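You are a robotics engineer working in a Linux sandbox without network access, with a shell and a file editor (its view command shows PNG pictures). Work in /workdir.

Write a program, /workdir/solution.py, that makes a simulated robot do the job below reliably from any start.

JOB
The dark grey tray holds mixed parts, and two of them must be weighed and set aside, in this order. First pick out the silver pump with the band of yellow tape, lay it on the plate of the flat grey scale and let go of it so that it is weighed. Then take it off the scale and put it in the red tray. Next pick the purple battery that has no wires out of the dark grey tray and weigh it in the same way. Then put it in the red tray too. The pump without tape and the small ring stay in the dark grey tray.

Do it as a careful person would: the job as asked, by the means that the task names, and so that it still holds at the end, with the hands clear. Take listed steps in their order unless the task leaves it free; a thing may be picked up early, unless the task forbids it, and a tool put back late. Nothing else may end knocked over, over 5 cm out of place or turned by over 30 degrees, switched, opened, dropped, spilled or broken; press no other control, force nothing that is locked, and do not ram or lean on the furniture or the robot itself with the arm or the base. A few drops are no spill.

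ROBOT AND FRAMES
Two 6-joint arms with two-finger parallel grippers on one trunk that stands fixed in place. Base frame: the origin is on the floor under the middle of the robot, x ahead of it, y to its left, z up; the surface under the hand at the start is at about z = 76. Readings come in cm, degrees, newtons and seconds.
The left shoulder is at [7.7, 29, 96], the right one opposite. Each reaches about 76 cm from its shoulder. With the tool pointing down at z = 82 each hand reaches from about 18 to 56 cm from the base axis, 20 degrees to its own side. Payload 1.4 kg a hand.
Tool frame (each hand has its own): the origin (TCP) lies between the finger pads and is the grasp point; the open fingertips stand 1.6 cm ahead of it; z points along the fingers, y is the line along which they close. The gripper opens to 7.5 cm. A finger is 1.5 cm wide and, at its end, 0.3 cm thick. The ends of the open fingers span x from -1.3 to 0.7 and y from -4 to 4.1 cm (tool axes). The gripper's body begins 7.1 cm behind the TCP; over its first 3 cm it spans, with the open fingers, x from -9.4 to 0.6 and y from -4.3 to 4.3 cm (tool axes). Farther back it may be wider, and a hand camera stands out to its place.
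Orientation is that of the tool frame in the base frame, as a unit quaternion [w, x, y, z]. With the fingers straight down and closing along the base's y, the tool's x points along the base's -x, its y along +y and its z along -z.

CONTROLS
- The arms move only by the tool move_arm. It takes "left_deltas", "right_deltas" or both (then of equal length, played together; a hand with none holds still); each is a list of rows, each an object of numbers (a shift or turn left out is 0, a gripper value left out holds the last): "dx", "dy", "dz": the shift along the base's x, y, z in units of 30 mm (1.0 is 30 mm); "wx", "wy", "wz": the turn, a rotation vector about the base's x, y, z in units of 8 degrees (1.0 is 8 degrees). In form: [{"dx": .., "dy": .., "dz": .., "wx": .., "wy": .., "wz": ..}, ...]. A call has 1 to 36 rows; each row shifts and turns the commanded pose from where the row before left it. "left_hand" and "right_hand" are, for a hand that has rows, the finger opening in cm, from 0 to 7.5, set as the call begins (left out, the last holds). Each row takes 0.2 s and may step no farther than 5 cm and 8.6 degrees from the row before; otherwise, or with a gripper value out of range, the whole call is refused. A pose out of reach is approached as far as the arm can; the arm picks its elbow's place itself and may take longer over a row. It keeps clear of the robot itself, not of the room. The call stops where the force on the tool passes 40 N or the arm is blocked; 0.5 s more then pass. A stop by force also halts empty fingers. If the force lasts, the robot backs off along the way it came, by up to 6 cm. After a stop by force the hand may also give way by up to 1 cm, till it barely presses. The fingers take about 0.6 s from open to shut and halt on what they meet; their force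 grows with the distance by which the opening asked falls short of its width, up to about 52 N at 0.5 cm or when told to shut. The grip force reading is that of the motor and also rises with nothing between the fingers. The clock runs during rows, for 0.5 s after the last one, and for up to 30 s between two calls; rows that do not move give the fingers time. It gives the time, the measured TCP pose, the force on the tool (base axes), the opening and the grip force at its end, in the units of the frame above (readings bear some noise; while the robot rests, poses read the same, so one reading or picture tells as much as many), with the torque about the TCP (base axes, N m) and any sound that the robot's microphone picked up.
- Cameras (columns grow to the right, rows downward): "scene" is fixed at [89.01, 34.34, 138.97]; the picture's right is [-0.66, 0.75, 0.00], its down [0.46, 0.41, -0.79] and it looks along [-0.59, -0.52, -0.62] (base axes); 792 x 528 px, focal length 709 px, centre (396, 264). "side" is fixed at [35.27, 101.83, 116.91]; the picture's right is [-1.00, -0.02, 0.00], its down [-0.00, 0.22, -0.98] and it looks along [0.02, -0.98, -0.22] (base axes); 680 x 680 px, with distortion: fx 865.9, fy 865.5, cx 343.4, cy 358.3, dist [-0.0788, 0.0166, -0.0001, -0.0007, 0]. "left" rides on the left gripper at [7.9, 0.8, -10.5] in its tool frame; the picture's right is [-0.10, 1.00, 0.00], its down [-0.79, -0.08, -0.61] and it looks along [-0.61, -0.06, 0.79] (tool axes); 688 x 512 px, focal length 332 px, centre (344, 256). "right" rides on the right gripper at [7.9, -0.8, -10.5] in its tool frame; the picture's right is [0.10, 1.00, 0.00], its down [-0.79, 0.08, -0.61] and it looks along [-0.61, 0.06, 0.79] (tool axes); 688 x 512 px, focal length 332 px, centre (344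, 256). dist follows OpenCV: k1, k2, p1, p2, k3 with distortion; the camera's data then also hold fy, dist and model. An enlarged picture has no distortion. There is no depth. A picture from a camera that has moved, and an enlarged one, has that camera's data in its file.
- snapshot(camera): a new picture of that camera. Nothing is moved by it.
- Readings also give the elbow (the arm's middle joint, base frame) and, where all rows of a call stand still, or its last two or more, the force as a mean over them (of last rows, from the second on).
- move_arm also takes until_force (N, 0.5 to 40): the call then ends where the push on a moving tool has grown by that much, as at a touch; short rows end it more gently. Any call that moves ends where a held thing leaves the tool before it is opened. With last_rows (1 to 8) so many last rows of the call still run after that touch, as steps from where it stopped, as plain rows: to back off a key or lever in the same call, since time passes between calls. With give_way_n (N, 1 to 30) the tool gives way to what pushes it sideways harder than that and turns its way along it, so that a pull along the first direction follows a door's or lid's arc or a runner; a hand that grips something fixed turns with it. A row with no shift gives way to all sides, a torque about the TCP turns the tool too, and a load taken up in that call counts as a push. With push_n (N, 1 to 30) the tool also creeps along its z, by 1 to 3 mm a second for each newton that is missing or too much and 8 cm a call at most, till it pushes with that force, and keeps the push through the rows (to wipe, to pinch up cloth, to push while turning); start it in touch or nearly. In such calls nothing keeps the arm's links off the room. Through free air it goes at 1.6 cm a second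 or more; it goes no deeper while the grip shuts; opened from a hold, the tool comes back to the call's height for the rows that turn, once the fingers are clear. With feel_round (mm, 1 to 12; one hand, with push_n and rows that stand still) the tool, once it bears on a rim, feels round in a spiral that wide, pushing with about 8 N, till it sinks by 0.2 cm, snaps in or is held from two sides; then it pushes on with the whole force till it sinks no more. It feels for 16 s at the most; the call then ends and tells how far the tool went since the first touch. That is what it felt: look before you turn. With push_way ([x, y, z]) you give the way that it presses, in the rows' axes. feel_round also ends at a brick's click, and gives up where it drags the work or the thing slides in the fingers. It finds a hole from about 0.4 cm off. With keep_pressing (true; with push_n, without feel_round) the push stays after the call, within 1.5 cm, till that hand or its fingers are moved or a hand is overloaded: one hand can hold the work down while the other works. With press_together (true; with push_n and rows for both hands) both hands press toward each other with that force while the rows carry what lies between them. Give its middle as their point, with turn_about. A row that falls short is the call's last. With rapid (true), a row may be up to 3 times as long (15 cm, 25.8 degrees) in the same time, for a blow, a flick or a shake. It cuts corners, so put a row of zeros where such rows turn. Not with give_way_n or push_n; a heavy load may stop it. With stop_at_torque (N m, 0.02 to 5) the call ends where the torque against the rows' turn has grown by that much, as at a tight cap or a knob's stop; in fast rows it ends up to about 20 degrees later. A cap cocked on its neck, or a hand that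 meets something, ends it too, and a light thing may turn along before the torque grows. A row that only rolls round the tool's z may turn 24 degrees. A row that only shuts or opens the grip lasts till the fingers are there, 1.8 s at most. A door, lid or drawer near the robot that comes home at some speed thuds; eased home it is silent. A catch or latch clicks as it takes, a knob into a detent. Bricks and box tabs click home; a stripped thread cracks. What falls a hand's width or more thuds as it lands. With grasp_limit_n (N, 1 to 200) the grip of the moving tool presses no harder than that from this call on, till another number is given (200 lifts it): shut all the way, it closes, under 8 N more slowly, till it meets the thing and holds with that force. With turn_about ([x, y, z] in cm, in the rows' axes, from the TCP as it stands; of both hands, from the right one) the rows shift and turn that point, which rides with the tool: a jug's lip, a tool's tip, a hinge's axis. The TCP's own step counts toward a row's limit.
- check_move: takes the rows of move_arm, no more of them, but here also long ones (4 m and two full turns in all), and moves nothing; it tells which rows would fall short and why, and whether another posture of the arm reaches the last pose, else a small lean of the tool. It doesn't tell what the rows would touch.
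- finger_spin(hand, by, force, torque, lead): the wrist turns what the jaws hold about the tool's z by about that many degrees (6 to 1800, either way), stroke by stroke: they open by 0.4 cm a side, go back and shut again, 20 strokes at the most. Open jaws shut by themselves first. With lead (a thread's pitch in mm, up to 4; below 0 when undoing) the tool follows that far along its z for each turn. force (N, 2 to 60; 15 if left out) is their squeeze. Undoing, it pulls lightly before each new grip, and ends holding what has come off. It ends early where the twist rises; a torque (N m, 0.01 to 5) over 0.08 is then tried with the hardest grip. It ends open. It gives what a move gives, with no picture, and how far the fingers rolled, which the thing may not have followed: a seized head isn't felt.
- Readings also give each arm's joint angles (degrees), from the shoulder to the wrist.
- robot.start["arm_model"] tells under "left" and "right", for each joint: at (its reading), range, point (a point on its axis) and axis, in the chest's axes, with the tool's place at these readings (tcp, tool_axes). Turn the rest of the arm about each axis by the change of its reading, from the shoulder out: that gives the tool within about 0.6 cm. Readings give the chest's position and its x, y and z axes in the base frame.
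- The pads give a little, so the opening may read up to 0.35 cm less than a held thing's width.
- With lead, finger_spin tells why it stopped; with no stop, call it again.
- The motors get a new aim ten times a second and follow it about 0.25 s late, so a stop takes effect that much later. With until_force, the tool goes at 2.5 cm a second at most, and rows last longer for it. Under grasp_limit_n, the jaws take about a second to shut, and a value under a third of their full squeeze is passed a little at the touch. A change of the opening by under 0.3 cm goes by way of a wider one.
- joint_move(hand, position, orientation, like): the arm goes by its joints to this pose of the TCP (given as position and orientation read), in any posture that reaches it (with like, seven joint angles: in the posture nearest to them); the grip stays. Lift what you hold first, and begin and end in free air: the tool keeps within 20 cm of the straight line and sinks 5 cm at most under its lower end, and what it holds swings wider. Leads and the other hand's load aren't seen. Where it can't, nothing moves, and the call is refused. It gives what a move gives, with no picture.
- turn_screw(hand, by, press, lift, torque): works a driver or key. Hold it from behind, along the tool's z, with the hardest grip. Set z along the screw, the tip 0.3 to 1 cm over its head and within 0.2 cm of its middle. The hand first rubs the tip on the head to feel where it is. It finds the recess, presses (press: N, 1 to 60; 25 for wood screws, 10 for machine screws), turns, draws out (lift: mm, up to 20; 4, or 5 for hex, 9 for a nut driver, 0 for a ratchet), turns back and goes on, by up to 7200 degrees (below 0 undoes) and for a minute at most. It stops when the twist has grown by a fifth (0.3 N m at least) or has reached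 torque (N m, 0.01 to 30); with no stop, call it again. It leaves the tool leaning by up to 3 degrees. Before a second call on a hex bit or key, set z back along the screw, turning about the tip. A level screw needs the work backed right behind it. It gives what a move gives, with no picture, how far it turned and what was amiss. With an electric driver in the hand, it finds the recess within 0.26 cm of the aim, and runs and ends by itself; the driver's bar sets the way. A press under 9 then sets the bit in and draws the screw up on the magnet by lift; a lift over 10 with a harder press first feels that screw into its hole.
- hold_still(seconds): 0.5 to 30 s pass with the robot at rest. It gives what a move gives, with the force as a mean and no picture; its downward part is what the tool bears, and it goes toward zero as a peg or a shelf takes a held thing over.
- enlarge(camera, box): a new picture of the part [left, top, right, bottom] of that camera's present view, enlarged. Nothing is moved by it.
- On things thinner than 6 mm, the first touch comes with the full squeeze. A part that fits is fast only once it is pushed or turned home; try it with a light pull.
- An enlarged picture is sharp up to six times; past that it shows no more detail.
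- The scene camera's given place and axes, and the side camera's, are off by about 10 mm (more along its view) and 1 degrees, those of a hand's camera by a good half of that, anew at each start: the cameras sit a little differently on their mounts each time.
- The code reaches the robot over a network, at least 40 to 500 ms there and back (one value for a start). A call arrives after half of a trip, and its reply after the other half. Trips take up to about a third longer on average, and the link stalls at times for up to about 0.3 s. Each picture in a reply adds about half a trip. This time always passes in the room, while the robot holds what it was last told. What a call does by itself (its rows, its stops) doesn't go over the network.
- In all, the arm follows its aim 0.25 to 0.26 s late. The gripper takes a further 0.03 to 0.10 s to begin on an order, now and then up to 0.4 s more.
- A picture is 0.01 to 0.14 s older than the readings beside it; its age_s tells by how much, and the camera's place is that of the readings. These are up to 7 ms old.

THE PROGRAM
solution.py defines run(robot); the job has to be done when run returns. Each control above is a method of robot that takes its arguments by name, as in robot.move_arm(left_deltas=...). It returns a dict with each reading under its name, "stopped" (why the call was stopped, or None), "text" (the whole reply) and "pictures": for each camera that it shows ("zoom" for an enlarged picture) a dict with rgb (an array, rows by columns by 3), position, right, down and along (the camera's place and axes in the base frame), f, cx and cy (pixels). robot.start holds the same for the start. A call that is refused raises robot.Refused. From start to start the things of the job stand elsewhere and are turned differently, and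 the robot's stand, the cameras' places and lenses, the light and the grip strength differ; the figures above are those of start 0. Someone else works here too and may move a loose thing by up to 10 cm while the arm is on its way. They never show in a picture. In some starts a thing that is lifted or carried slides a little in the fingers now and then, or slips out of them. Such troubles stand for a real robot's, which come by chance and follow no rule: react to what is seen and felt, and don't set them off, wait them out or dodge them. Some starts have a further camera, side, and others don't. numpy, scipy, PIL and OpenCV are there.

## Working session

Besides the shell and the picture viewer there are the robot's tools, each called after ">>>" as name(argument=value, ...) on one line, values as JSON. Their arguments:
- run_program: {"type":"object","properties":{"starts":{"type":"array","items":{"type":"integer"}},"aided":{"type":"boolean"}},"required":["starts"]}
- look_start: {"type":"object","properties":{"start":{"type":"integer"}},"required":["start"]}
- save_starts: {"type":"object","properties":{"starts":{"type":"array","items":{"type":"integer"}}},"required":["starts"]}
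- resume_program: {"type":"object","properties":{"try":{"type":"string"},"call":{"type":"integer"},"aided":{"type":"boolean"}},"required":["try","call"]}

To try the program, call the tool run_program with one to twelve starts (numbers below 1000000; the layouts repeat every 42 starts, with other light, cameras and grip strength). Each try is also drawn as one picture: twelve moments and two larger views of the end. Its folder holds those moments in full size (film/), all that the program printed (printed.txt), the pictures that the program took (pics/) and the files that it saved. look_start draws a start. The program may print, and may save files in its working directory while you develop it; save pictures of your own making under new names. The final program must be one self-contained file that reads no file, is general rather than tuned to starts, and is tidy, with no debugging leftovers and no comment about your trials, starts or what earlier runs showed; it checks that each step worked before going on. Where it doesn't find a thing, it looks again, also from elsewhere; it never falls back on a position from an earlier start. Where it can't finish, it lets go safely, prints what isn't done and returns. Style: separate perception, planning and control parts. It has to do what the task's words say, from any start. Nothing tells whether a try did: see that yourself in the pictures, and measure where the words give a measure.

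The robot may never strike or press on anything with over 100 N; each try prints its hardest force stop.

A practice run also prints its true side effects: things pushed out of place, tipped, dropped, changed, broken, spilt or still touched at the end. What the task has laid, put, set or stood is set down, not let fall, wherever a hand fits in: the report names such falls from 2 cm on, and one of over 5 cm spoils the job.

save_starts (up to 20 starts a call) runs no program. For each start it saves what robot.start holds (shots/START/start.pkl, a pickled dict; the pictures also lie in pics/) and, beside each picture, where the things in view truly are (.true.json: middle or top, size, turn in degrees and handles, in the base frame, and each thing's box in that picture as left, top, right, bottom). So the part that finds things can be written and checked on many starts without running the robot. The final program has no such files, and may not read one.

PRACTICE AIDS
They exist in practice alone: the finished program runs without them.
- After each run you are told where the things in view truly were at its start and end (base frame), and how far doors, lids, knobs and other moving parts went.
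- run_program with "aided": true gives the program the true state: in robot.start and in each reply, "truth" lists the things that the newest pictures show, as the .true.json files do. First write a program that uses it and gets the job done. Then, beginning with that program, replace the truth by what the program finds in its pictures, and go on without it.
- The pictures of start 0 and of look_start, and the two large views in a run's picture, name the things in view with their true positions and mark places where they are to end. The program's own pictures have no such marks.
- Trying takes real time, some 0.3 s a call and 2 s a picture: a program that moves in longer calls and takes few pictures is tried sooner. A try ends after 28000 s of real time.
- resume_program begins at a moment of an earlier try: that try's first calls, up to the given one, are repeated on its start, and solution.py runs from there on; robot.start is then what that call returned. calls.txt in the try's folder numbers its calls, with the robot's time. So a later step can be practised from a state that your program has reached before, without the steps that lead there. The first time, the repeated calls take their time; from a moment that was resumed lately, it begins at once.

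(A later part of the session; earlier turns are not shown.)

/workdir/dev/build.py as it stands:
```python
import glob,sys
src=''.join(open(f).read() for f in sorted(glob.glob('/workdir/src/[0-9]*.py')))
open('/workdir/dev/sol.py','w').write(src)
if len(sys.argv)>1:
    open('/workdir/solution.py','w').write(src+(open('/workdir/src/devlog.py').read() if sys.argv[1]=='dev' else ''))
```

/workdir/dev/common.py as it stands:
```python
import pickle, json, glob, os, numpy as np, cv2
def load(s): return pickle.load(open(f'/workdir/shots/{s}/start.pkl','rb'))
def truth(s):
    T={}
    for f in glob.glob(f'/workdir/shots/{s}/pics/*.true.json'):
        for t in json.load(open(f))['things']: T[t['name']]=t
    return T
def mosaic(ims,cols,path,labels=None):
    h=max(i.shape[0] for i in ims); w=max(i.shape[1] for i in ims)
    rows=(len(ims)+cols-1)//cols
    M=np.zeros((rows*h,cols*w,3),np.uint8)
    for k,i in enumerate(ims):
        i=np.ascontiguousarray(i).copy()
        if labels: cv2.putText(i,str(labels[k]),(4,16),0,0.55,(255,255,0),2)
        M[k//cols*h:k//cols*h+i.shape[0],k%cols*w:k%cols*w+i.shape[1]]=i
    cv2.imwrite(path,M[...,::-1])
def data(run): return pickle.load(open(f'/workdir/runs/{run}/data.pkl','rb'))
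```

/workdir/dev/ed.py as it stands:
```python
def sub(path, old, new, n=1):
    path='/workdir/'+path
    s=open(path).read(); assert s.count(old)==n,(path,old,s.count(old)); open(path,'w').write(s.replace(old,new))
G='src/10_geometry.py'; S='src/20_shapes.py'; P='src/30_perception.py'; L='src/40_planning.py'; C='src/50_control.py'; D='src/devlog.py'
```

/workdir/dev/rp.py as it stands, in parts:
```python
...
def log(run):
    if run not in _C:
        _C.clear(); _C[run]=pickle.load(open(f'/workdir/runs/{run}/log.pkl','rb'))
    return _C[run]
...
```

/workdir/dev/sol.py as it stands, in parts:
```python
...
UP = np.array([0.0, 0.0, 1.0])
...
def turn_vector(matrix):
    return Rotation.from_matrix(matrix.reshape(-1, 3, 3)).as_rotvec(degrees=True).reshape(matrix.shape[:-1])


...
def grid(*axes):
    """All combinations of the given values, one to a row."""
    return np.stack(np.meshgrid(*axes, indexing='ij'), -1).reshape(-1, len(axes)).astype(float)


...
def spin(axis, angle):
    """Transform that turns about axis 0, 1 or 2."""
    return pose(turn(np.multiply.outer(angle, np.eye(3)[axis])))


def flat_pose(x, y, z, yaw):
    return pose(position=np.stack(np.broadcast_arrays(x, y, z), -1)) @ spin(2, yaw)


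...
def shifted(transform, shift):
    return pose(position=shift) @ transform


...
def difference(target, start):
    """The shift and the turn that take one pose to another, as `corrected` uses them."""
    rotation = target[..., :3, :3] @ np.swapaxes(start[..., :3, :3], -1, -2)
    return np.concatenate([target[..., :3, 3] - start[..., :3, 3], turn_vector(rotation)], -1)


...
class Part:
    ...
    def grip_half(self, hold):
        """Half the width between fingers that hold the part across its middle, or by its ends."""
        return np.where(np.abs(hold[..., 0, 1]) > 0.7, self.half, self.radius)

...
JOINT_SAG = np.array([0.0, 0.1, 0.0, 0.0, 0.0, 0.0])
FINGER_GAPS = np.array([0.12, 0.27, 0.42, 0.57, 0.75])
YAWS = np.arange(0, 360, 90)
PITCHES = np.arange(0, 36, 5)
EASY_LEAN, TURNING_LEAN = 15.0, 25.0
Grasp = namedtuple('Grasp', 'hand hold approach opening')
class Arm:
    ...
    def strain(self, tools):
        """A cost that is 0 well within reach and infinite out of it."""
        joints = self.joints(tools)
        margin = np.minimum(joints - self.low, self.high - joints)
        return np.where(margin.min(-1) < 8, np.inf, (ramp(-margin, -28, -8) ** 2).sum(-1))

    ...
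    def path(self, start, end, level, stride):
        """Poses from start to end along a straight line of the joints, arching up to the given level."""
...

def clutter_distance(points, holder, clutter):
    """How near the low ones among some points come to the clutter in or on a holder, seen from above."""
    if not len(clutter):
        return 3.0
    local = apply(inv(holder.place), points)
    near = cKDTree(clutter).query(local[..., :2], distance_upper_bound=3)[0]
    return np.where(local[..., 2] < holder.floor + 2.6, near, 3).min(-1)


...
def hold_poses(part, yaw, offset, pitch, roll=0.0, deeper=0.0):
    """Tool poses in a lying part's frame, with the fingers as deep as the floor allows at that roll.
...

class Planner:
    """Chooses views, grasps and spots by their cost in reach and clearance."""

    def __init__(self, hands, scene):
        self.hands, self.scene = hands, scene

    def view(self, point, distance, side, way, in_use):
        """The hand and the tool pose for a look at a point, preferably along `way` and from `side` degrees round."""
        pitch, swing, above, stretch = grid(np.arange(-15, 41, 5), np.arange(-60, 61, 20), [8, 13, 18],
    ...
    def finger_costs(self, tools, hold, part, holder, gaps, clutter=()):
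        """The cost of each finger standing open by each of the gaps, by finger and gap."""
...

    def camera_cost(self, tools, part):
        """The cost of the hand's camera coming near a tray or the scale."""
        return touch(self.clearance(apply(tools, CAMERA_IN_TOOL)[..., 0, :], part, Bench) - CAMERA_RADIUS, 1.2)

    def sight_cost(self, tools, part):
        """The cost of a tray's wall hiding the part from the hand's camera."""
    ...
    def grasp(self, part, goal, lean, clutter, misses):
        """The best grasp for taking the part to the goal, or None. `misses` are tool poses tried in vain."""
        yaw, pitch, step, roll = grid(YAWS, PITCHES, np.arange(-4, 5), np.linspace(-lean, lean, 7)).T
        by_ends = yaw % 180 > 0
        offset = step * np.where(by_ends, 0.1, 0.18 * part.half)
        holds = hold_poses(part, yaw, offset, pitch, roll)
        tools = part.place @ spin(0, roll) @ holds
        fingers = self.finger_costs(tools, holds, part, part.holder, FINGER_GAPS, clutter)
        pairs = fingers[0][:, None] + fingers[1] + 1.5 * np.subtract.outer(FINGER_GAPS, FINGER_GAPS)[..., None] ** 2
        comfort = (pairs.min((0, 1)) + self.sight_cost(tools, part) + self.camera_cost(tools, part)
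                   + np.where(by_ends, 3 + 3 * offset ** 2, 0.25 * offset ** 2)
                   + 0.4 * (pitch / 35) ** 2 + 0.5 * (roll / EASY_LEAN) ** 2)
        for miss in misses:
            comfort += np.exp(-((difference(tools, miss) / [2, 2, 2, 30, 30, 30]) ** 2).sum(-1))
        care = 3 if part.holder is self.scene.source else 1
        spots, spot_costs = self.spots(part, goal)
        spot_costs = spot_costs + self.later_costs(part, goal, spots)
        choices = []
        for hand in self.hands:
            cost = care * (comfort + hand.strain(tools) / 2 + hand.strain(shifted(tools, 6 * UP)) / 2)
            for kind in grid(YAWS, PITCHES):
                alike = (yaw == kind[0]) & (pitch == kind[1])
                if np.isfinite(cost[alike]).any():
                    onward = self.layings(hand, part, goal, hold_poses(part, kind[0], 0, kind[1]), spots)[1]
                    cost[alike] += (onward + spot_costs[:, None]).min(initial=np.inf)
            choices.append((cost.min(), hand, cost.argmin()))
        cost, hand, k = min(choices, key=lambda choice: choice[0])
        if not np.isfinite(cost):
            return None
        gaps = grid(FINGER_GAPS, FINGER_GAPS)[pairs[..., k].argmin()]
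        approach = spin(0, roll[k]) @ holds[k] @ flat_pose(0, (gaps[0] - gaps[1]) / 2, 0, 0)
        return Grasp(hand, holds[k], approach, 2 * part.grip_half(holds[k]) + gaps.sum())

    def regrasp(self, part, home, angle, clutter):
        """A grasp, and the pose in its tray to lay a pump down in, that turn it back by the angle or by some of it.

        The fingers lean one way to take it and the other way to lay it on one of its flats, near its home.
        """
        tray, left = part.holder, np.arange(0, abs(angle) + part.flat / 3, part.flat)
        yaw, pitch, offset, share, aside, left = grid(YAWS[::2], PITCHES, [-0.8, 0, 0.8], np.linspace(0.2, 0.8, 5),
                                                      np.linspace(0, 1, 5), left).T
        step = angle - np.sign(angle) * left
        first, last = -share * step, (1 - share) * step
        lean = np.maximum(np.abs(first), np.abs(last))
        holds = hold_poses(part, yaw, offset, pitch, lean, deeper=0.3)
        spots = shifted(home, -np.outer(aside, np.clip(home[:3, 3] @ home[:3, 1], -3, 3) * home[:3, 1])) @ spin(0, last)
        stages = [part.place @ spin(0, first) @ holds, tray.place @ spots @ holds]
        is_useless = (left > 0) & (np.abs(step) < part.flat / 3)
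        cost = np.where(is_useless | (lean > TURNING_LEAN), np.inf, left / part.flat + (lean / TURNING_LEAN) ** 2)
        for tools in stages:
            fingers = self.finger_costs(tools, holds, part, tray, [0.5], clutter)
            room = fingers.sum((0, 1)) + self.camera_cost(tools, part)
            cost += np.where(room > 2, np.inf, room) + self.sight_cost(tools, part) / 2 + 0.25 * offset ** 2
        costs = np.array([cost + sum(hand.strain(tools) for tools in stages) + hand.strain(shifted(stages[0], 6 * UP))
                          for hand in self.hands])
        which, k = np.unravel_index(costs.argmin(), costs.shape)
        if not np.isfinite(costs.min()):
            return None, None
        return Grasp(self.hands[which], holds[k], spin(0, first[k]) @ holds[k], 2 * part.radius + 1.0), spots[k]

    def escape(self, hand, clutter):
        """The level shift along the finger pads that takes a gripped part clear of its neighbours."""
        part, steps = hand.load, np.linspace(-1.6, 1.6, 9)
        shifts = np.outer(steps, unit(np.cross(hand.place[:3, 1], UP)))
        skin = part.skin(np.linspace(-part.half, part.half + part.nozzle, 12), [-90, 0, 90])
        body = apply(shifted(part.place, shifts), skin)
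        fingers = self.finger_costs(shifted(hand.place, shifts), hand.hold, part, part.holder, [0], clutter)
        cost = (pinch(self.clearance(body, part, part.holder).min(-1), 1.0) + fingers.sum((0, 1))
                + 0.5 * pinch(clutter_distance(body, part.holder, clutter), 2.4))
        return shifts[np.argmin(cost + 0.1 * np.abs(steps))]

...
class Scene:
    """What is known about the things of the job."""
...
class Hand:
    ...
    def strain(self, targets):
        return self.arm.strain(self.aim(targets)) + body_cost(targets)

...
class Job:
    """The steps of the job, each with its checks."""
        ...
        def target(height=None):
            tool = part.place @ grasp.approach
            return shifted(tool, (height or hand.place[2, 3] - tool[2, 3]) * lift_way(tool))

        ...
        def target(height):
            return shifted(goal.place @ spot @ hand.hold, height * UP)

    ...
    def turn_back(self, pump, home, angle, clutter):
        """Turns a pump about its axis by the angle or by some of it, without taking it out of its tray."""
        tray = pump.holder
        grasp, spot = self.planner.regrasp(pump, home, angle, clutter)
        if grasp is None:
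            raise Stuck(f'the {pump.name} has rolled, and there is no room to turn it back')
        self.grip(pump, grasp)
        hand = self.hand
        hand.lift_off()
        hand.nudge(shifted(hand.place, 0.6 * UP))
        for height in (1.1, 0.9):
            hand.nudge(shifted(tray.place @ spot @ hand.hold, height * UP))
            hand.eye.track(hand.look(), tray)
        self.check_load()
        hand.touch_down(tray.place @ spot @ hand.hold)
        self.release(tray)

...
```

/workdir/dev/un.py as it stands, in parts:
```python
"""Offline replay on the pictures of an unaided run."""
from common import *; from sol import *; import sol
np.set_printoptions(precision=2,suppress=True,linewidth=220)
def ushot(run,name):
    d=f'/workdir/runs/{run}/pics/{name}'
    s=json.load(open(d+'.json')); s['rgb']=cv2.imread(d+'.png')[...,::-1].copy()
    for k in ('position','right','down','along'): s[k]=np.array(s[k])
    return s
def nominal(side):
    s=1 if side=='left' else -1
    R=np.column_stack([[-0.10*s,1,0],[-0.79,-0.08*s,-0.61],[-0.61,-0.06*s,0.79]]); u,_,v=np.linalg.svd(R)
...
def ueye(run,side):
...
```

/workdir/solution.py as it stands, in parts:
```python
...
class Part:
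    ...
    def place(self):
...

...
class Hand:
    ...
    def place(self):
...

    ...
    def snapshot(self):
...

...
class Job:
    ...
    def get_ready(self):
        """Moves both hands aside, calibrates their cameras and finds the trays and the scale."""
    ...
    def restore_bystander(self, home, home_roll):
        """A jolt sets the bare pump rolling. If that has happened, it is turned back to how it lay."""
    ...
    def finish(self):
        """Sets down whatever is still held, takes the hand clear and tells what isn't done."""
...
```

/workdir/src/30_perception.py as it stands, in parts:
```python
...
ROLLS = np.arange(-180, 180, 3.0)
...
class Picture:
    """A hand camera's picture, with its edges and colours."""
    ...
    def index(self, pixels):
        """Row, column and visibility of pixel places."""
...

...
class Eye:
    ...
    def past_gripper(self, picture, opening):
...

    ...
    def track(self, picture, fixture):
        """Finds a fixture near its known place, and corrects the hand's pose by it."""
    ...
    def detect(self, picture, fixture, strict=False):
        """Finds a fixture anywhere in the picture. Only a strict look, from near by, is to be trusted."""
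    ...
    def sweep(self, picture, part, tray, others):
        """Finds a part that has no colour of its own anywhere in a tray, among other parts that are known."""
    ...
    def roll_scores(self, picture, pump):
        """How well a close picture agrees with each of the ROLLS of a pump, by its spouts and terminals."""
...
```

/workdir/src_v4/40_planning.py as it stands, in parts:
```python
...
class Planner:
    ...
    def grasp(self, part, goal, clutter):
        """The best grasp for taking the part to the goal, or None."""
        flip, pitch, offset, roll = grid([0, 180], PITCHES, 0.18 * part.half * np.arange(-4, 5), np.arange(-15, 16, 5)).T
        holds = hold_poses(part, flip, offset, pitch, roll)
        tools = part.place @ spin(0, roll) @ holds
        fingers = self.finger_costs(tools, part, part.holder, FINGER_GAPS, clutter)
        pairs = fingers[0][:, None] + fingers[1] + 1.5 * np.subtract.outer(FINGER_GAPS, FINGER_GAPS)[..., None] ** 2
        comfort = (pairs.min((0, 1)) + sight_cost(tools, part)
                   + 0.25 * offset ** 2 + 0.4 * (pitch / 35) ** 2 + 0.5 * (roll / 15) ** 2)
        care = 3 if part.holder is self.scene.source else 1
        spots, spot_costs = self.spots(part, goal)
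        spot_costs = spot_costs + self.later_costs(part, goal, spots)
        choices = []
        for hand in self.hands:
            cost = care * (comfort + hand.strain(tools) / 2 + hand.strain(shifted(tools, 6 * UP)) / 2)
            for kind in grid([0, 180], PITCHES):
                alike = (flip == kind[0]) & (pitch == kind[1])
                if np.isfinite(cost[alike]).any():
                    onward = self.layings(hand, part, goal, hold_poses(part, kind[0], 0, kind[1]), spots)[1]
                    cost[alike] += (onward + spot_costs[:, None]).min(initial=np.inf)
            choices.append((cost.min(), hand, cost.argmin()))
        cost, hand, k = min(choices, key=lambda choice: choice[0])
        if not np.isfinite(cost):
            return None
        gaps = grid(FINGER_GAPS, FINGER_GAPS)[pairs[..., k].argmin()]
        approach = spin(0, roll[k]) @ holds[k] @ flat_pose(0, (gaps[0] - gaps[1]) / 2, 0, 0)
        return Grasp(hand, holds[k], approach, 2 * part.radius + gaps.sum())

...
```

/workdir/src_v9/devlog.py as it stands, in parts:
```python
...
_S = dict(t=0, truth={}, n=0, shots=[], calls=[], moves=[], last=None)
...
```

```bash
cd /workdir/dev; python3 - <<'EOF'
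from ed import *
sub(L,'''    def camera_cost(self, tools, part):''','''    def spread(self, tools, holds, part, gaps, clutter):
        """For open fingers round a part: their least cost, and the gap that each of them then leaves."""
        fingers, pairs = self.finger_costs(tools, holds, part, part.holder, gaps, clutter), grid(gaps, gaps)
        costs = (fingers[0][:, None] + fingers[1]).reshape(len(pairs), -1) + 1.5 * np.diff(pairs) ** 2
        return costs.min(0), pairs[costs.argmin(0)]

    def camera_cost(self, tools, part):''')
sub(L,'''        fingers = self.finger_costs(tools, holds, part, part.holder, FINGER_GAPS, clutter)
        pairs = fingers[0][:, None] + fingers[1] + 1.5 * np.subtract.outer(FINGER_GAPS, FINGER_GAPS)[..., None] ** 2
        comfort = (pairs.min((0, 1)) + self.sight_cost''','''        fingers, gaps = self.spread(tools, holds, part, FINGER_GAPS, clutter)
        comfort = (fingers + self.sight_cost''')
sub(L,'''        if not np.isfinite(cost):
            return None
        gaps = grid(FINGER_GAPS, FINGER_GAPS)[pairs[..., k].argmin()]
        approach = spin(0, roll[k]) @ holds[k] @ flat_pose(0, (gaps[0] - gaps[1]) / 2, 0, 0)
        return Grasp(hand, holds[k], approach, 2 * part.grip_half(holds[k]) + gaps.sum())
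''','''        return make_grasp(hand, part, holds[k], roll[k], gaps[k]) if np.isfinite(cost) else None
''')
sub(L,'''class Planner:''','''def make_grasp(hand, part, hold, roll, gaps):
    """The grasp in which the open fingers come in with this roll, and leave these gaps to the part."""
    approach = spin(0, roll) @ hold @ flat_pose(0, (gaps[0] - gaps[1]) / 2, 0, 0)
    return Grasp(hand, hold, approach, 2 * part.grip_half(hold) + gaps.sum())


class Planner:''')
s=open('/workdir/'+L).read()
a=s.index('    def regrasp('); b=s.index('    def escape(')
sub(L,s[a:b],'''    def regrasp(self, part, home, angle, clutter, misses):
        """A grasp, and the pose in its tray to lay a pump down in, that turn it back by the angle or by some of it.

        The fingers lean one way to take it and the other way to lay it on one of its flats, near its home.
        If it lies too near a wall for that, it is only moved towards the middle.
        """
        tray, leans = part.holder, np.linspace(-TURNING_LEAN, TURNING_LEAN, 11)
        steps = angle - np.sign(angle) * np.arange(0, abs(angle) + part.flat / 3, part.flat)
        options = grid(YAWS[::2], PITCHES, np.linspace(-1.6, 1.6, 5), leans, np.linspace(0, 1, 5), steps)
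        yaw, pitch, offset, first, aside, step = options[np.abs(options[:, 3] + options[:, 5]) <= TURNING_LEAN].T
        last, lean = first + step, np.maximum(np.abs(first), np.abs(first + step))
        holds = hold_poses(part, yaw, offset, pitch, lean, deeper=0.3)
        spots = shifted(home, -np.outer(aside, np.clip(home[:3, 3] @ home[:3, 1], -3, 3) * home[:3, 1])) @ spin(0, last)
        stages = [part.place @ spin(0, first) @ holds, tray.place @ spots @ holds]
        inward = np.abs(part.local[:3, 3] @ home[:3, 1]) - np.abs(spots[:, :3, 3] @ home[:3, 1])
        is_useless = (step != angle) & (np.abs(step) < part.flat / 3) & (inward < 1)
        cost = (np.where(is_useless, np.inf, np.abs(angle - step) / part.flat) + (lean / TURNING_LEAN) ** 2
                + 0.5 * offset ** 2 + miss_cost(stages[0], misses))
        spreads = [self.spread(tools, holds, part, TURNING_GAPS, clutter) for tools in stages]
        for tools, (fingers, _) in zip(stages, spreads):
            room = fingers + self.camera_cost(tools, part)
            cost += np.where(room > 2, 3 * room, room) + self.sight_cost(tools, part) / 2
        costs = np.array([cost + sum(hand.strain(tools) for tools in stages) + hand.strain(shifted(stages[0], 6 * UP))
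                          for hand in self.hands])
        which, k = np.unravel_index(costs.argmin(), costs.shape)
        if not np.isfinite(costs.min()):
            return None, None
        return make_grasp(self.hands[which], part, holds[k], first[k], spreads[0][1][k]), spots[k]

''')
sub(L,'''                   + 0.4 * (pitch / 35) ** 2 + 0.5 * (roll / EASY_LEAN) ** 2)
        for miss in misses:
            comfort += np.exp(-((difference(tools, miss) / [2, 2, 2, 30, 30, 30]) ** 2).sum(-1))
''','''                   + 0.4 * (pitch / 35) ** 2 + 0.5 * (roll / EASY_LEAN) ** 2 + miss_cost(tools, misses))
''')
sub(L,'''def clutter_distance(''','''def miss_cost(tools, misses):
    """The cost of coming near tool poses that were tried in vain."""
    return sum(np.exp(-((difference(tools, miss) / [2, 2, 2, 30, 30, 30]) ** 2).sum(-1)) for miss in misses)


def clutter_distance(''')
sub(L,'''        """The best grasp for taking the part to the goal, or None. `misses` are tool poses tried in vain."""''','''        """The best grasp for taking the part to the goal, or None."""''')
sub(L,'''FINGER_GAPS = np.array([0.12, 0.27, 0.42, 0.57, 0.75])
''','''FINGER_GAPS, TURNING_GAPS = (0.12, 0.27, 0.42, 0.57, 0.75), (0.12, 0.3, 0.5)
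''')
sub(C,'''self.planner.regrasp(pump, home, angle, clutter)''','''self.planner.regrasp(pump, home, angle, clutter, self.misses)''')
sub(C,'''has rolled, and there is no room to turn it back''','''has rolled, and no hand can turn it back''')
EOF
python3 build.py; cat > /tmp/t.py <<'EOF'
from rp import *; import time, sol_old
class R:
    start=load(0)
for m in (sol_old,sol):
  job=m.Job(R); sc=job.scene
  for X,Y in ((45,12),(50,12),(55,22)):
    sc.source.place=flat_pose(X,Y,76,0); sc.scale.place=flat_pose(X+8,Y-17,76,0); sc.target.place=flat_pose(45,-30,76,0)
    for p in sc.parts: p.holder=sc.target; p.local=flat_pose(0,0,1.5,0)
    p=sc.bystander; p.holder=sc.source; home=flat_pose(-1.9,2.6,1.5,0)
    ring=np.array([[5.6+1.3*np.cos(a),4.1+1.3*np.sin(a)] for a in np.linspace(0,6.28,30)])
    for y,yaw,ang in ((3.95,-7,57),(4.2,0,77),(3.3,0,33),(1.4,0,-57),(0,0,-124),(2.6,0,29),(2.6,22,5),(-4.2,0,35)):
        p.local=flat_pose(-1.6,y,1.5,yaw); t=time.time()
        g,s=job.planner.regrasp(p,home,ang,ring,*([[]] if m is sol else []))
        if g is None: print(m.__name__,X,y,ang,None); continue
        f=turn_vector((g.approach@inv(g.hold))[:3,:3])[0]; l=turn_vector(s[:3,:3])[0]
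        print(m.__name__,X,y,ang,g.hand.name,'first %.0f last %.0f'%(f,l),'spot',s[:2,3],'off',g.hold[0,3].round(1),'open %.2f'%g.opening,'%.1fs'%(time.time()-t))
EOF
PYTHONPATH=.:$PYTHONPATH python3 /tmp/t.py
```

```text
sol_old 45 3.95 57 None
sol_old 45 4.2 77 None
sol_old 45 3.3 33 None
sol_old 45 1.4 -57 left first 14 last -14 spot [-1.9   0.65] off -0.2 open 3.40 0.6s
sol_old 45 0 -124 left first 17 last -17 spot [-1.9  0. ] off -0.3 open 3.40 0.8s
sol_old 45 2.6 29 None
sol_old 45 2.6 5 left first -1 last 4 spot [-1.9   1.95] off -1.3 open 3.40 0.1s
sol_old 45 -4.2 35 None
sol_old 50 3.95 57 None
sol_old 50 4.2 77 None
sol_old 50 3.3 33 None
sol_old 50 1.4 -57 left first 14 last -14 spot [-1.9   0.65] off -0.3 open 3.40 0.4s
sol_old 50 0 -124 left first 17 last -17 spot [-1.9  0. ] off -0.5 open 3.40 0.6s
sol_old 50 2.6 29 None
sol_old 50 2.6 5 left first -1 last 4 spot [-1.9   1.95] off -1.3 open 3.40 0.1s
sol_old 50 -4.2 35 None
sol_old 55 3.95 57 None
sol_old 55 4.2 77 None
sol_old 55 3.3 33 None
sol_old 55 1.4 -57 left first 14 last -14 spot [-1.9   0.65] off -0.3 open 3.40 0.4s
sol_old 55 0 -124 left first 17 last -17 spot [-1.9  0. ] off -0.3 open 3.40 0.6s
sol_old 55 2.6 29 None
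sol_old 55 2.6 5 left first -1 last 4 spot [-1.9   1.95] off -1.3 open 3.40 0.1s
sol_old 55 -4.2 35 None
sol 45 3.95 57 left first 25 last 22 spot [-1.9  2.6] off 1.2 open 2.82 2.2s
sol 45 4.2 77 left first 5 last 22 spot [-1.9  2.6] off -0.1 open 2.82 1.4s
sol 45 3.3 33 left first 10 last 13 spot [-1.9   1.95] off -0.1 open 3.20 1.6s
sol 45 1.4 -57 left first 15 last -12 spot [-1.9   0.65] off -0.2 open 3.40 1.6s
sol 45 0 -124 left first 15 last -19 spot [-1.9  0. ] off -0.4 open 3.40 1.6s
sol 45 2.6 29 left first 10 last 9 spot [-1.9  1.3] off -0.2 open 3.40 1.8s
sol 45 2.6 5 left first 5 last 10 spot [-1.9   1.95] off -0.6 open 3.40 1.1s
sol 45 -4.2 35 left first -25 last 10 spot [-1.9  2.6] off 0.0 open 2.82 1.5s
sol 50 3.95 57 left first 25 last 22 spot [-1.9  2.6] off 1.2 open 2.82 1.7s
sol 50 4.2 77 left first 5 last 22 spot [-1.9  2.6] off -0.2 open 2.82 0.9s
sol 50 3.3 33 left first 10 last 13 spot [-1.9   1.95] off -0.2 open 3.20 2.0s
sol 50 1.4 -57 left first 15 last -12 spot [-1.9   0.65] off -0.3 open 3.40 1.8s
sol 50 0 -124 left first 15 last -19 spot [-1.9  0. ] off -0.4 open 3.40 1.9s
sol 50 2.6 29 left first 10 last 9 spot [-1.9  1.3] off -0.3 open 3.40 1.7s
sol 50 2.6 5 left first 5 last 10 spot [-1.9   1.95] off -0.6 open 3.40 1.1s
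sol 50 -4.2 35 left first -25 last 10 spot [-1.9  2.6] off -0.1 open 2.82 1.5s
sol 55 3.95 57 left first 25 last 22 spot [-1.9  2.6] off 1.2 open 2.82 1.9s
sol 55 4.2 77 left first 5 last 22 spot [-1.9  2.6] off -0.2 open 2.82 0.8s
sol 55 3.3 33 left first 10 last 13 spot [-1.9   1.95] off -0.4 open 3.20 1.7s
sol 55 1.4 -57 left first 15 last -12 spot [-1.9   0.65] off -0.3 open 3.40 1.6s
sol 55 0 -124 left first 15 last -19 spot [-1.9  0. ] off -0.4 open 3.40 1.6s
sol 55 2.6 29 left first 10 last 9 spot [-1.9  1.3] off -0.3 open 3.40 1.6s
sol 55 2.6 5 left first 5 last 10 spot [-1.9   1.95] off -0.6 open 3.40 1.0s
sol 55 -4.2 35 left first -25 last 10 spot [-1.9  2.6] off -0.3 open 2.82 1.4s
```

```bash
cd /workdir; ls src src_v6 src_v7 src_v8; cat src/droptest.py; tail -25 runs/027_start*/solution.py | head -60; awk '$2>555 && $2<575' runs/036_start1413/calls.txt; awk '$2>345 && $2<357' runs/036_start1502/calls.txt
```

```text
src:
10_geometry.py
20_shapes.py
30_perception.py
40_planning.py
50_control.py
devlog.py
droptest.py

src_v6:
10_geometry.py
20_shapes.py
30_perception.py
40_planning.py
50_control.py
devlog.py
droptest.py

src_v7:
10_geometry.py
20_shapes.py
30_perception.py
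40_planning.py
50_control.py
devlog.py
droptest.py

src_v8:
10_geometry.py
20_shapes.py
30_perception.py
40_planning.py
50_control.py
devlog.py
droptest.py
solution_validated_034.py


# ---- development: lets a part go at an awkward place, to test the recovery ----
_DROPS = {  # red tray x at the start -> [(part, goal, frame, x, y, yaw)]
    55.9: [('taped pump', 'scale', 'source', 1.0, -7.1, 0), ('bare battery', 'red tray', 'target', 0, 6.6, 0)],
    39.2: [('taped pump', 'scale', 'source', 2.5, -7.1, 0), ('bare battery', 'scale', 'source', 3.0, -7.0, 0)],
    53.4: [('taped pump', 'red tray', 'scale', 0, -9.9, 0), ('bare battery', 'scale', 'source', 0, -4.6, 0)],
    49.5: [('taped pump', 'scale', 'source', 0, -4.1, 0), ('bare battery', 'red tray', 'scale', -2, -9.3, 0)],
    48.7: [('taped pump', 'scale', 'source', 1, -6.5, 60), ('bare battery', 'scale', 'scale', -13, 0, 30)],
    37.7: [('taped pump', 'red tray', 'target', 0, 7.1, 0), ('bare battery', 'red tray', 'target', 0, 4.6, 0)],
}
_carry = Job.carry
def _drop(self, part, goal):
    key = [t['centre'][0] for t in self.robot.start['truth'] if t['name'] == 'reject tray'][0]
    for d in _DROPS.get(key, []):
        if d[:2] == (part.name, goal.name):
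            _DROPS[key].remove(d); hand = self.hand; best = []
            for yaw in (0, 180):
                for sign in ((1, -1) if d[2] == 'target' else (1,)):
                    for roll in (0, -15, 15):
                        T = getattr(self.scene, d[2]).place @ flat_pose(d[3], sign * d[4], (4.6 if d[2] != 'scale' else 3) + part.radius, d[5] + yaw) @ spin(0, roll) @ hand.hold
                        best.append((hand.strain(T[None])[0] + abs(roll) / 30 + 0.01 * apart(T, hand.place)[1], T))
            c, T = min(best, key=lambda b: b[0]); _log('DROP', d, c)
            if np.isfinite(c):
                hand.travel(shifted(T, 2 * UP), level=T[2, 3] + 2)
                hand.eye.track(hand.look(), getattr(self.scene, d[2]))
                hand.nudge(T); hand.nudge(T); hand.set_fingers(hand.width + 1)
                hand.nudge(shifted(T, 3 * UP))
                raise Setback('test drop')
    return _carry(self, part, goal)
Job.carry = _drop
362 559.4 s hold_still
363 559.5 s snapshot
364 560.9 s move_arm
365 561.0 s snapshot
366 565.5 s hold_still
367 565.6 s snapshot
368 568.2 s move_arm
369 571.6 s move_arm
370 571.6 s snapshot
200 348.7 s hold_still
201 348.9 s snapshot
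202 352.4 s move_arm
203 355.5 s move_arm
204 355.6 s snapshottail: option used in invalid context -- 2
```

>>> save_starts(starts=[1413])

```text
shots/1413: start.pkl, pics/000_scene.true.json, pics/000_right.true.json, pics/000_left.true.json, pics/000_side.true.json
```

```bash
cd /workdir; grep -h "^ *[0-9.]* ROLL" runs/031*/log.txt runs/035*/log.txt | head -24
```

```text
  45.2 ROLL 0.0 TRUE 0
  53.1 ROLL 3.0 TRUE 0
  63.8 ROLL 0.0 TRUE 0
  55.0 ROLL 0.0 TRUE 0
  53.4 ROLL -3.0 TRUE 0
  44.1 ROLL -3.0 TRUE 0
  42.6 ROLL -3.0 TRUE 0
  46.4 ROLL 3.0 TRUE 0
  55.1 ROLL 0.0 TRUE 0
  53.5 ROLL 0.0 TRUE 0
  57.4 ROLL 0.0 TRUE 0
  52.5 ROLL 0.0 TRUE 0
  55.0 ROLL 0.0 TRUE 0
 532.6 ROLL 108.0 TRUE 107
 614.2 ROLL 60.0 TRUE 60
 679.1 ROLL 30.0 TRUE 30
 762.2 ROLL 3.0 TRUE 0
  53.4 ROLL 3.0 TRUE 0
  64.4 ROLL 0.0 TRUE 0
  54.8 ROLL 0.0 TRUE 0
```

```bash
cd /workdir/dev; cat > mkres.py <<'EOF'
"""Dev build that goes on from a late moment of a try: mkres.py START BODYFILE"""
import sys, os, numpy as np
from common import *
os.system('python3 build.py dev')
st=load(sys.argv[1]); tl=lambda o: {k:tl(v) for k,v in o.items()} if isinstance(o,dict) else np.asarray(o).tolist()
keep={k:tl(st[k]) for k in ('arm_model','chest axes','chest position')}
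open('/workdir/solution.py','a').write(f'''
_KEEP = {keep!r}
def _run(robot):
    rep = dict(robot.hold_still(seconds=0.5)); rep.update(_KEEP)
    rep['pictures'] = {{n: robot.snapshot(camera=n)['pictures'][n] for n in ('left', 'right')}}
    if _S['truth']: rep['truth'] = []
    robot.start = rep
    job = Job(robot)
    try:
        _body(job)
    except Stuck as reason:
        print('Stopping', reason)
    job.finish()
'''+open(sys.argv[2]).read())
EOF
cat > /tmp/body.py <<'EOF'
def _body(job):
    job.get_ready(); job.open_steps = []
    sc = job.scene
    for p in sc.parts: p.holder, p.local = sc.target, flat_pose(0, 0, 1.5, 0)
    s = np.sign(sc.source.place[0, 0])
    job.restore_bystander(flat_pose(-1.89 * s, 2.6 * s, 1.5, 0 if s > 0 else 180), 0.0)
EOF
python3 mkres.py 1413 /tmp/body.py; tail -c 1200 ../solution.py | head -30 | cut -c1-200; python3 -m py_compile ../solution.py && rm -rf ../__pycache__
```

```text
27.26, 26.1], [33.77, -15.76, 27.16], [37.28, -13.96, 19.76], [33.78, -15.78, 16.23]], 'axis': [[0.0, 0.0, 1.0], [-0.4562, 0.8899, 0.0], [0.0, 0.0, 0.0], [-0.4562, 0.8899, 0.0], [-0.4562, 0.8899, 0.0]
def _run(robot):
    rep = dict(robot.hold_still(seconds=0.5)); rep.update(_KEEP)
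    rep['pictures'] = {n: robot.snapshot(camera=n)['pictures'][n] for n in ('left', 'right')}
    if _S['truth']: rep['truth'] = []
    robot.start = rep
    job = Job(robot)
    try:
        _body(job)
    except Stuck as reason:
        print('Stopping', reason)
    job.finish()
def _body(job):
    job.get_ready(); job.open_steps = []
    sc = job.scene
    for p in sc.parts: p.holder, p.local = sc.target, flat_pose(0, 0, 1.5, 0)
    s = np.sign(sc.source.place[0, 0])
    job.restore_bystander(flat_pose(-1.89 * s, 2.6 * s, 1.5, 0 if s > 0 else 180), 0.0)
```

>>> resume_program(try="036_start1413", call=367, aided=true)

```text
start 1413: the program ran to its end; ended at 1121 s after 415 calls; force stops 0; side effects: none; picture: runs/038_start1413/film.png
truly, at the start (base frame, cm): yellow-taped pump middle [50.0, 9.5, 77.5], turned -4.0 degrees; bench scale pan top [59.8, -5.0, 77.8], turned -90.0 degrees; reject tray middle [41.0, -30.3, 78.0], turned -131.0 degrees; bare battery cell middle [55.4, 11.9, 77.0], turned -89.0 degrees; bench scale tare button middle [49.4, -10.5, 77.9], slid to -0.0 (shut 0.0, open 0.2); bench scale middle [58.0, -5.0, 76.9], turned -90.0 degrees; tester vent valve middle [62.6, 46.3, 80.9], turned to 0.0 degrees (shut 0.0, open 90.0); tester run button middle [62.6, 51.7, 80.2], slid to -0.0 (shut 0.0, open 0.3); pump tray middle [50.0, 12.0, 78.0], turned -90.0 degrees; bare pump middle [49.4, 14.6, 77.5], turned 0.0 degrees; charger power switch middle [62.6, 25.0, 80.5], turned to 0.0 degrees (shut 0.0, open 90.0)
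truly, at the end (base frame, cm): yellow-taped pump middle [49.8, 12.0, 77.5], turned 0.0 degrees; bench scale pan top [59.8, -5.0, 77.8], turned -90.0 degrees; reject tray middle [41.0, -30.3, 78.0], turned -131.0 degrees; bare battery cell middle [56.5, 11.9, 77.0], turned -90.0 degrees; bare pump middle [49.8, 16.3, 77.5], turned 0.0 degrees; tester vent valve middle [62.6, 46.3, 80.9], turned to 0.0 degrees (shut 0.0, open 90.0); tester run button middle [62.6, 51.7, 80.2], slid to -0.0 (shut 0.0, open 0.3); pump tray middle [50.0, 12.1, 78.0], turned -90.0 degrees; charger power switch middle [62.6, 25.0, 80.5], turned to 0.0 degrees (shut 0.0, open 90.0); bench scale tare button middle [49.4, -10.5, 77.9], slid to -0.0 (shut 0.0, open 0.2); spare bottle collar middle [55.9, 16.1, 77.1], turned -94.0 degrees
truly, parts that move: bench scale tare button slides from 0 (shut) to 2 (open) mm: -0 at the start, -0 to -0 on the way, -0 at the end; tester vent valve turns from 0 (shut) to 90 (open) degrees: 0 at the start, 0 to 0 on the way, 0 at the end; tester run button slides from 0 (shut) to 3 (open) mm: -0 at the start, -0 to -0 on the way, -0 at the end; charger power switch turns from 0 (shut) to 90 (open) degrees: 0 at the start, 0 to 0 on the way, 0 at the end; charger contact slide slides from 0 (shut) to 16 (open) mm: 16 at the start, 16 to 16 on the way, 16 at the end
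Trying anew with the bare pump: stopped in row 3 (left hand): the held thing left the tool; the commanded pose is now the measured one
```

```bash
cd /workdir; grep -E "PLAN|ROLL|WATCH|SETBACK|sweep" runs/038_start1413/log.txt | cut -c1-220
```

```text
 601.5   sweep pic8 True 69/100/100 41/88/100 79/98/100 ('(-3.72 -4.03 1.50 y-2.0 p-0.1)', 'TRUE (-1.38 3.96 1.50 y-7.0 p0.0)')
 601.5    WATCH None ('yellow', [47.7, 7.9, 77.5], -2.0, 105) ('bare b', [56.5, 11.9, 77.0], -90.0, 72) ('bare p', [49.9, 15.8, 77.5], -7.0, 0)
 606.0   sweep pic9 True 74/100/100 42/78/100 77/100/100 ('(-3.72 -4.03 1.50 y-2.0 p-0.1)', 'TRUE (-1.38 3.96 1.50 y-7.0 p0.0)')
 615.8 ROLL 102.0 TRUE 0
 615.8 PLAN regrasp -102.0 ('left', '[-1.46 0.33 1.37 yaw0.0 roll-10.0 pitch25.0]', '[-3.35 0.53 2.81 yaw0.0 roll-22.0 pitch25.0]', '(-1.89 0.00 1.50 y0.0 p0.0)') 3.1s
 647.2    WATCH None ('yellow', [47.6, 8.1, 77.5], -2.0, 90) ('bare b', [56.5, 11.8, 77.0], -90.0, 72) ('bare p', [49.9, 15.7, 77.5], -7.0, 0)
 652.3    WATCH None ('yellow', [47.8, 8.1, 78.1], -2.0, 89) ('bare b', [56.5, 11.8, 77.0], -90.0, 72) ('bare p', [49.9, 15.7, 77.5], -7.0, 0)
 665.1    WATCH 0.483603788710667 ('yellow', [50.3, 11.9, 77.8], 2.0, 76) ('bare b', [56.5, 11.8, 77.0], -90.0, 72) ('bare p', [49.9, 15.7, 77.5], -7.0, 0)
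 667.2    WATCH None ('yellow', [50.4, 11.6, 77.5], 1.0, 90) ('bare b', [56.5, 11.8, 77.0], -90.0, 72) ('bare p', [49.9, 15.7, 77.5], -7.0, 0)
 669.4    WATCH None ('yellow', [50.4, 11.6, 77.5], 1.0, 90) ('bare b', [56.5, 11.8, 77.0], -90.0, 72) ('bare p', [49.9, 15.7, 77.5], -7.0, 0)
 673.6    WATCH None ('yellow', [50.4, 11.6, 77.5], 1.0, 90) ('bare b', [56.5, 11.8, 77.0], -90.0, 72) ('bare p', [49.9, 15.7, 77.5], -7.0, 0)
 673.6    WATCH None ('yellow', [50.4, 11.6, 77.5], 1.0, 90) ('bare b', [56.5, 11.8, 77.0], -90.0, 72) ('bare p', [49.9, 15.7, 77.5], -7.0, 0)
 675.9   sweep pic21 True 76/99/100 69/73/100 84/97/100 ('(-1.03 -0.39 1.50 y1.0 p-0.1)', 'TRUE (-1.38 3.86 1.50 y-7.0 p0.0)')
 685.6 ROLL 90.0 TRUE 0
 685.6 PLAN regrasp -90.0 ('left', '[-0.70 -0.31 1.17 yaw-0.0 roll15.0 pitch30.0]', '[-2.59 0.31 2.67 yaw0.0 roll-15.0 pitch30.0]', '(-1.89 0.00 1.50 y0.0 p0.0)') 7.2s
 721.8    WATCH None ('yellow', [50.4, 11.7, 77.5], 2.0, 89) ('bare b', [56.5, 11.8, 77.0], -90.0, 72) ('bare p', [49.9, 15.7, 77.5], -7.0, 0)
 726.9    WATCH None ('yellow', [50.6, 11.6, 78.3], 2.0, 89) ('bare b', [56.5, 11.8, 77.0], -90.0, 72) ('bare p', [49.9, 15.7, 77.5], -7.0, 0)
 739.1    WATCH 0.15758196516142675 ('yellow', [50.0, 11.9, 77.5], 0.0, 59) ('bare b', [56.5, 11.8, 77.0], -90.0, 72) ('bare p', [49.9, 15.7, 77.5], -7.0, 0)
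 741.2    WATCH None ('yellow', [50.0, 11.9, 77.5], 0.0, 60) ('bare b', [56.5, 11.8, 77.0], -90.0, 72) ('bare p', [49.9, 15.7, 77.5], -7.0, 0)
 743.2    WATCH None ('yellow', [50.0, 10.8, 77.5], 0.0, 109) ('bare b', [56.5, 11.8, 77.0], -90.0, 72) ('bare p', [49.9, 15.8, 77.5], -7.0, 0)
 747.5    WATCH None ('yellow', [50.0, 10.5, 77.5], 0.0, 122) ('bare b', [56.5, 11.8, 77.0], -90.0, 72) ('bare p', [49.9, 15.8, 77.5], -7.0, 0)
 747.5    WATCH None ('yellow', [50.0, 10.5, 77.5], 0.0, 122) ('bare b', [56.5, 11.8, 77.0], -90.0, 72) ('bare p', [49.9, 15.8, 77.5], -7.0, 0)
 749.8   sweep pic33 True 71/98/100 54/72/100 80/100/100 ('(-1.46 -1.43 1.50 y-0.4 p-0.0)', 'TRUE (-1.38 3.96 1.50 y-7.0 p0.0)')
 759.4 ROLL 123.0 TRUE 0
 759.4 PLAN regrasp -123.0 ('left', '[-0.45 -0.08 0.97 yaw-0.0 roll5.0 pitch25.0]', '[-2.34 -0.03 2.47 yaw-0.0 roll2.0 pitch25.0]', '(-1.89 0.00 1.50 y0.0 p0.0)') 6.5s
 793.4    WATCH None ('yellow', [49.9, 10.6, 77.5], 0.0, 123) ('bare b', [56.5, 11.8, 77.0], -90.0, 72) ('bare p', [49.9, 15.8, 77.5], -7.0, 0)
 798.4    WATCH None ('yellow', [50.1, 10.5, 78.1], 0.0, 123) ('bare b', [56.5, 11.8, 77.0], -90.0, 72) ('bare p', [49.9, 15.8, 77.5], -7.0, 0)
 808.9    WATCH 0.17289450157468877 ('yellow', [49.7, 11.9, 77.5], -1.0, 120) ('bare b', [56.5, 11.8, 77.0], -90.0, 72) ('bare p', [49.9, 15.8, 77.5], -7.0, 0)
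 811.4    WATCH None ('yellow', [49.7, 11.9, 77.5], -1.0, 120) ('bare b', [56.5, 11.8, 77.0], -90.0, 72) ('bare p', [49.9, 15.8, 77.5], -7.0, 0)
 813.5    WATCH None ('yellow', [49.7, 12.0, 77.5], -1.0, 120) ('bare b', [56.5, 11.9, 77.0], -90.0, 72) ('bare p', [49.8, 16.3, 77.5], 0.0, 0)
 818.0    WATCH None ('yellow', [49.7, 12.0, 77.5], -1.0, 120) ('bare b', [56.5, 11.9, 77.0], -90.0, 72) ('bare p', [49.8, 16.3, 77.5], 0.0, 0)
 818.0    WATCH None ('yellow', [49.7, 12.0, 77.5], -1.0, 120) ('bare b', [56.5, 11.9, 77.0], -90.0, 72) ('bare p', [49.8, 16.3, 77.5], 0.0, 0)
 820.0   sweep pic45 True 73/99/100 58/69/100 75/99/100 ('(-1.70 -0.04 1.50 y-1.0 p-0.1)', 'TRUE (-1.49 4.20 1.50 y0.0 p0.0)')
 829.6 ROLL 120.0 TRUE 0
 829.6 PLAN regrasp -120.0 ('left', '[-0.57 -0.32 1.19 yaw0.0 roll15.0 pitch25.0]', '[-2.46 0.32 2.69 yaw-0.0 roll-15.0 pitch25.0]', '(-1.89 0.00 1.50 y0.0 p0.0)') 9.9s
 866.1    WATCH None ('yellow', [49.7, 12.0, 77.5], -1.0, 120) ('bare b', [56.5, 11.9, 77.0], -90.0, 72) ('bare p', [49.8, 16.3, 77.5], 0.0, 0)
 871.1    WATCH None ('yellow', [49.9, 11.9, 78.2], 0.0, 120) ('bare b', [56.5, 11.9, 77.0], -90.0, 72) ('bare p', [49.8, 16.3, 77.5], 0.0, 0)
 873.4 SETBACK stopped in row 3 (left hand): the held thing left the tool; the commanded pose is now the measured one
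 875.1    WATCH None ('yellow', [49.8, 12.3, 77.5], 2.0, 90) ('bare b', [56.5, 11.9, 77.0], -90.0, 72) ('bare p', [49.8, 16.3, 77.5], 0.0, 0)
 879.2    WATCH None ('yellow', [49.7, 12.3, 77.5], 2.0, 90) ('bare b', [56.5, 11.9, 77.0], -90.0, 72) ('bare p', [49.8, 16.3, 77.5], 0.0, 0)
 881.1   sweep pic54 True 73/98/100 62/85/100 78/98/100 ('(-1.67 0.22 1.50 y0.8 p-0.0)', 'TRUE (-1.49 4.20 1.50 y0.0 p0.0)')
 889.8 ROLL 90.0 TRUE 0
 889.8 PLAN regrasp -90.0 ('left', '[-0.57 -0.32 1.19 yaw0.0 roll15.0 pitch25.0]', '[-2.46 0.32 2.69 yaw-0.0 roll-15.0 pitch25.0]', '(-1.89 0.00 1.50 y0.0 p0.0)') 9.9s
 928.1    WATCH None ('yellow', [49.7, 12.4, 77.5], 2.0, 90) ('bare b', [56.5, 11.9, 77.0], -90.0, 72) ('bare p', [49.8, 16.3, 77.5], 0.0, 0)
 933.1    WATCH None ('yellow', [49.9, 12.3, 78.0], 2.0, 90) ('bare b', [56.5, 11.9, 77.0], -90.0, 72) ('bare p', [49.8, 16.3, 77.5], 0.0, 0)
 946.9    WATCH 0.5545291882554579 ('yellow', [49.8, 12.1, 77.8], 1.0, 60) ('bare b', [56.5, 11.9, 77.0], -90.0, 72) ('bare p', [49.8, 16.3, 77.5], 0.0, 0)
 948.9    WATCH None ('yellow', [49.9, 12.1, 77.5], 1.0, 60) ('bare b', [56.5, 11.9, 77.0], -90.0, 72) ('bare p', [49.8, 16.3, 77.5], 0.0, 0)
 951.0    WATCH None ('yellow', [49.9, 12.1, 77.5], 1.0, 60) ('bare b', [56.5, 11.9, 77.0], -90.0, 72) ('bare p', [49.8, 16.3, 77.5], 0.0, 0)
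 955.3    WATCH None ('yellow', [49.9, 12.1, 77.5], 1.0, 60) ('bare b', [56.5, 11.9, 77.0], -90.0, 72) ('bare p', [49.8, 16.3, 77.5], 0.0, 0)
 955.3    WATCH None ('yellow', [49.9, 12.1, 77.5], 1.0, 60) ('bare b', [56.5, 11.9, 77.0], -90.0, 72) ('bare p', [49.8, 16.3, 77.5], 0.0, 0)
 957.5   sweep pic66 True 72/99/100 66/65/100 75/98/100 ('(-1.57 0.01 1.50 y-0.2 p-0.1)', 'TRUE (-1.49 4.20 1.50 y0.0 p0.0)')
 967.3 ROLL 60.0 TRUE 0
 967.3 PLAN regrasp -60.0 ('left', '[-0.57 -0.32 1.19 yaw0.0 roll15.0 pitch25.0]', '[-2.46 0.32 2.69 yaw-0.0 roll-15.0 pitch25.0]', '(-1.89 0.00 1.50 y0.0 p0.0)') 6.8s
1004.7    WATCH None ('yellow', [49.9, 12.1, 77.5], 1.0, 60) ('bare b', [56.5, 11.9, 77.0], -90.0, 72) ('bare p', [49.8, 16.3, 77.5], 0.0, 0)
1009.9    WATCH None ('yellow', [49.9, 12.1, 78.0], 1.0, 60) ('bare b', [56.5, 11.9, 77.0], -90.0, 72) ('bare p', [49.8, 16.3, 77.5], 0.0, 0)
1023.2    WATCH 0.5076347579241371 ('yellow', [49.9, 12.0, 77.8], 1.0, 30) ('bare b', [56.5, 11.9, 77.0], -90.0, 72) ('bare p', [49.8, 16.3, 77.5], 0.0, 0)
1025.5    WATCH None ('yellow', [49.9, 12.0, 77.5], 1.0, 30) ('bare b', [56.5, 11.9, 77.0], -90.0, 72) ('bare p', [49.8, 16.3, 77.5], 0.0, 0)
1027.6    WATCH None ('yellow', [49.9, 12.0, 77.5], 1.0, 30) ('bare b', [56.5, 11.9, 77.0], -90.0, 72) ('bare p', [49.8, 16.3, 77.5], 0.0, 0)
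1031.9    WATCH None ('yellow', [49.9, 12.0, 77.5], 1.0, 30) ('bare b', [56.5, 11.9, 77.0], -90.0, 72) ('bare p', [49.8, 16.3, 77.5], 0.0, 0)
1031.9    WATCH None ('yellow', [49.9, 12.0, 77.5], 1.0, 30) ('bare b', [56.5, 11.9, 77.0], -90.0, 72) ('bare p', [49.8, 16.3, 77.5], 0.0, 0)
1034.3   sweep pic79 True 78/98/100 60/59/100 75/96/100 ('(-1.54 -0.04 1.50 y0.4 p-0.1)', 'TRUE (-1.49 4.20 1.50 y0.0 p0.0)')
1043.3 ROLL 30.0 TRUE 0
1043.3 PLAN regrasp -30.0 ('left', '[-0.57 -0.32 1.19 yaw0.0 roll15.0 pitch25.0]', '[-2.46 0.32 2.69 yaw-0.0 roll-15.0 pitch25.0]', '(-1.89 0.00 1.50 y0.0 p0.0)') 5.4s
1076.9    WATCH None ('yellow', [49.9, 12.1, 77.5], 1.0, 30) ('bare b', [56.5, 11.9, 77.0], -90.0, 72) ('bare p', [49.8, 16.3, 77.5], 0.0, 0)
1083.0    WATCH None ('yellow', [50.1, 12.0, 78.1], 1.0, 30) ('bare b', [56.5, 11.9, 77.0], -90.0, 72) ('bare p', [49.8, 16.3, 77.5], 0.0, 0)
1095.1    WATCH 0.19604778280880453 ('yellow', [49.8, 12.0, 77.5], 0.0, 0) ('bare b', [56.5, 11.9, 77.0], -90.0, 72) ('bare p', [49.8, 16.3, 77.5], 0.0, 0)
1097.2    WATCH None ('yellow', [49.8, 12.0, 77.5], 0.0, 0) ('bare b', [56.5, 11.9, 77.0], -90.0, 72) ('bare p', [49.8, 16.3, 77.5], 0.0, 0)
1099.3    WATCH None ('yellow', [49.8, 12.0, 77.5], 0.0, 0) ('bare b', [56.5, 11.9, 77.0], -90.0, 72) ('bare p', [49.8, 16.3, 77.5], 0.0, 0)
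1103.8    WATCH None ('yellow', [49.8, 12.0, 77.5], 0.0, 0) ('bare b', [56.5, 11.9, 77.0], -90.0, 72) ('bare p', [49.8, 16.3, 77.5], 0.0, 0)
1103.8    WATCH None ('yellow', [49.8, 12.0, 77.5], 0.0, 0) ('bare b', [56.5, 11.9, 77.0], -90.0, 72) ('bare p', [49.8, 16.3, 77.5], 0.0, 0)
1105.8   sweep pic92 True 70/95/100 60/84/100 75/87/100 ('(-1.60 -0.04 1.50 y-0.2 p-0.1)', 'TRUE (-1.49 4.20 1.50 y0.0 p0.0)')
1115.6 ROLL 0.0 TRUE 0
1115.6    WATCH None ('yellow', [49.8, 12.0, 77.5], 0.0, 0) ('bare b', [56.5, 11.9, 77.0], -90.0, 72) ('bare p', [49.8, 16.3, 77.5], 0.0, 0)
```

```bash
cd /workdir/dev; ls ../runs/036_start1413/pics | grep png | tail -8; cat > /tmp/t.py <<'EOF'
from un import *
run='036_start1413'; e=ueye(run,'left'); sc=Scene()
names=sorted(os.path.basename(p)[:-4] for p in glob.glob(f'/workdir/runs/{run}/pics/*.png'))[-5:]
sc.source.place=flat_pose(50,12,76,0); p=sc.bystander
P=e.past_gripper(Picture(ushot(run,names[0])),7.5); print(e.detect(P,sc.source,True), e.sweep(P,p,sc.source,[]), p.local[:3,3], p.local[:2,0])
ims=[];S=[]
for a,b in (names[1:3],names[3:5]):
    P=e.past_gripper(Picture(ushot(run,a)),7.5); print(e.track(P,sc.source))
    Z=Picture(ushot(run,b)); s=e.roll_scores(Z,p); S.append(s); print(ROLLS[s.argmax()], s[::5].round(2))
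    ims.append(ushot(run,b)['rgb'])
print(ROLLS[sum(S).argmax()])
mosaic(ims,2,'/tmp/a.png')
EOF
PYTHONPATH=.:$PYTHONPATH python3 /tmp/t.py
```

```text
411_right.png
413_right.png
416_left.png
418_left.png
420_left.png
421_zoom.png
423_left.png
424_zoom.png
True True [-1.4   4.05  1.5 ] [ 0.98 -0.17]
True
33.0 [0.67 0.73 0.92 0.67 0.51 0.35 0.4  0.58 0.64 0.63 0.64 0.87 0.92 0.94 1.2  0.9  0.68 0.47 0.53 0.5  0.4  0.42 0.4  0.61]
True
33.0 [0.77 0.76 0.81 0.77 0.62 0.62 0.64 0.6  0.57 0.53 0.45 0.59 0.8  0.78 0.84 0.79 0.5  0.47 0.48 0.45 0.5  0.5  0.49 0.64]
33.0
```

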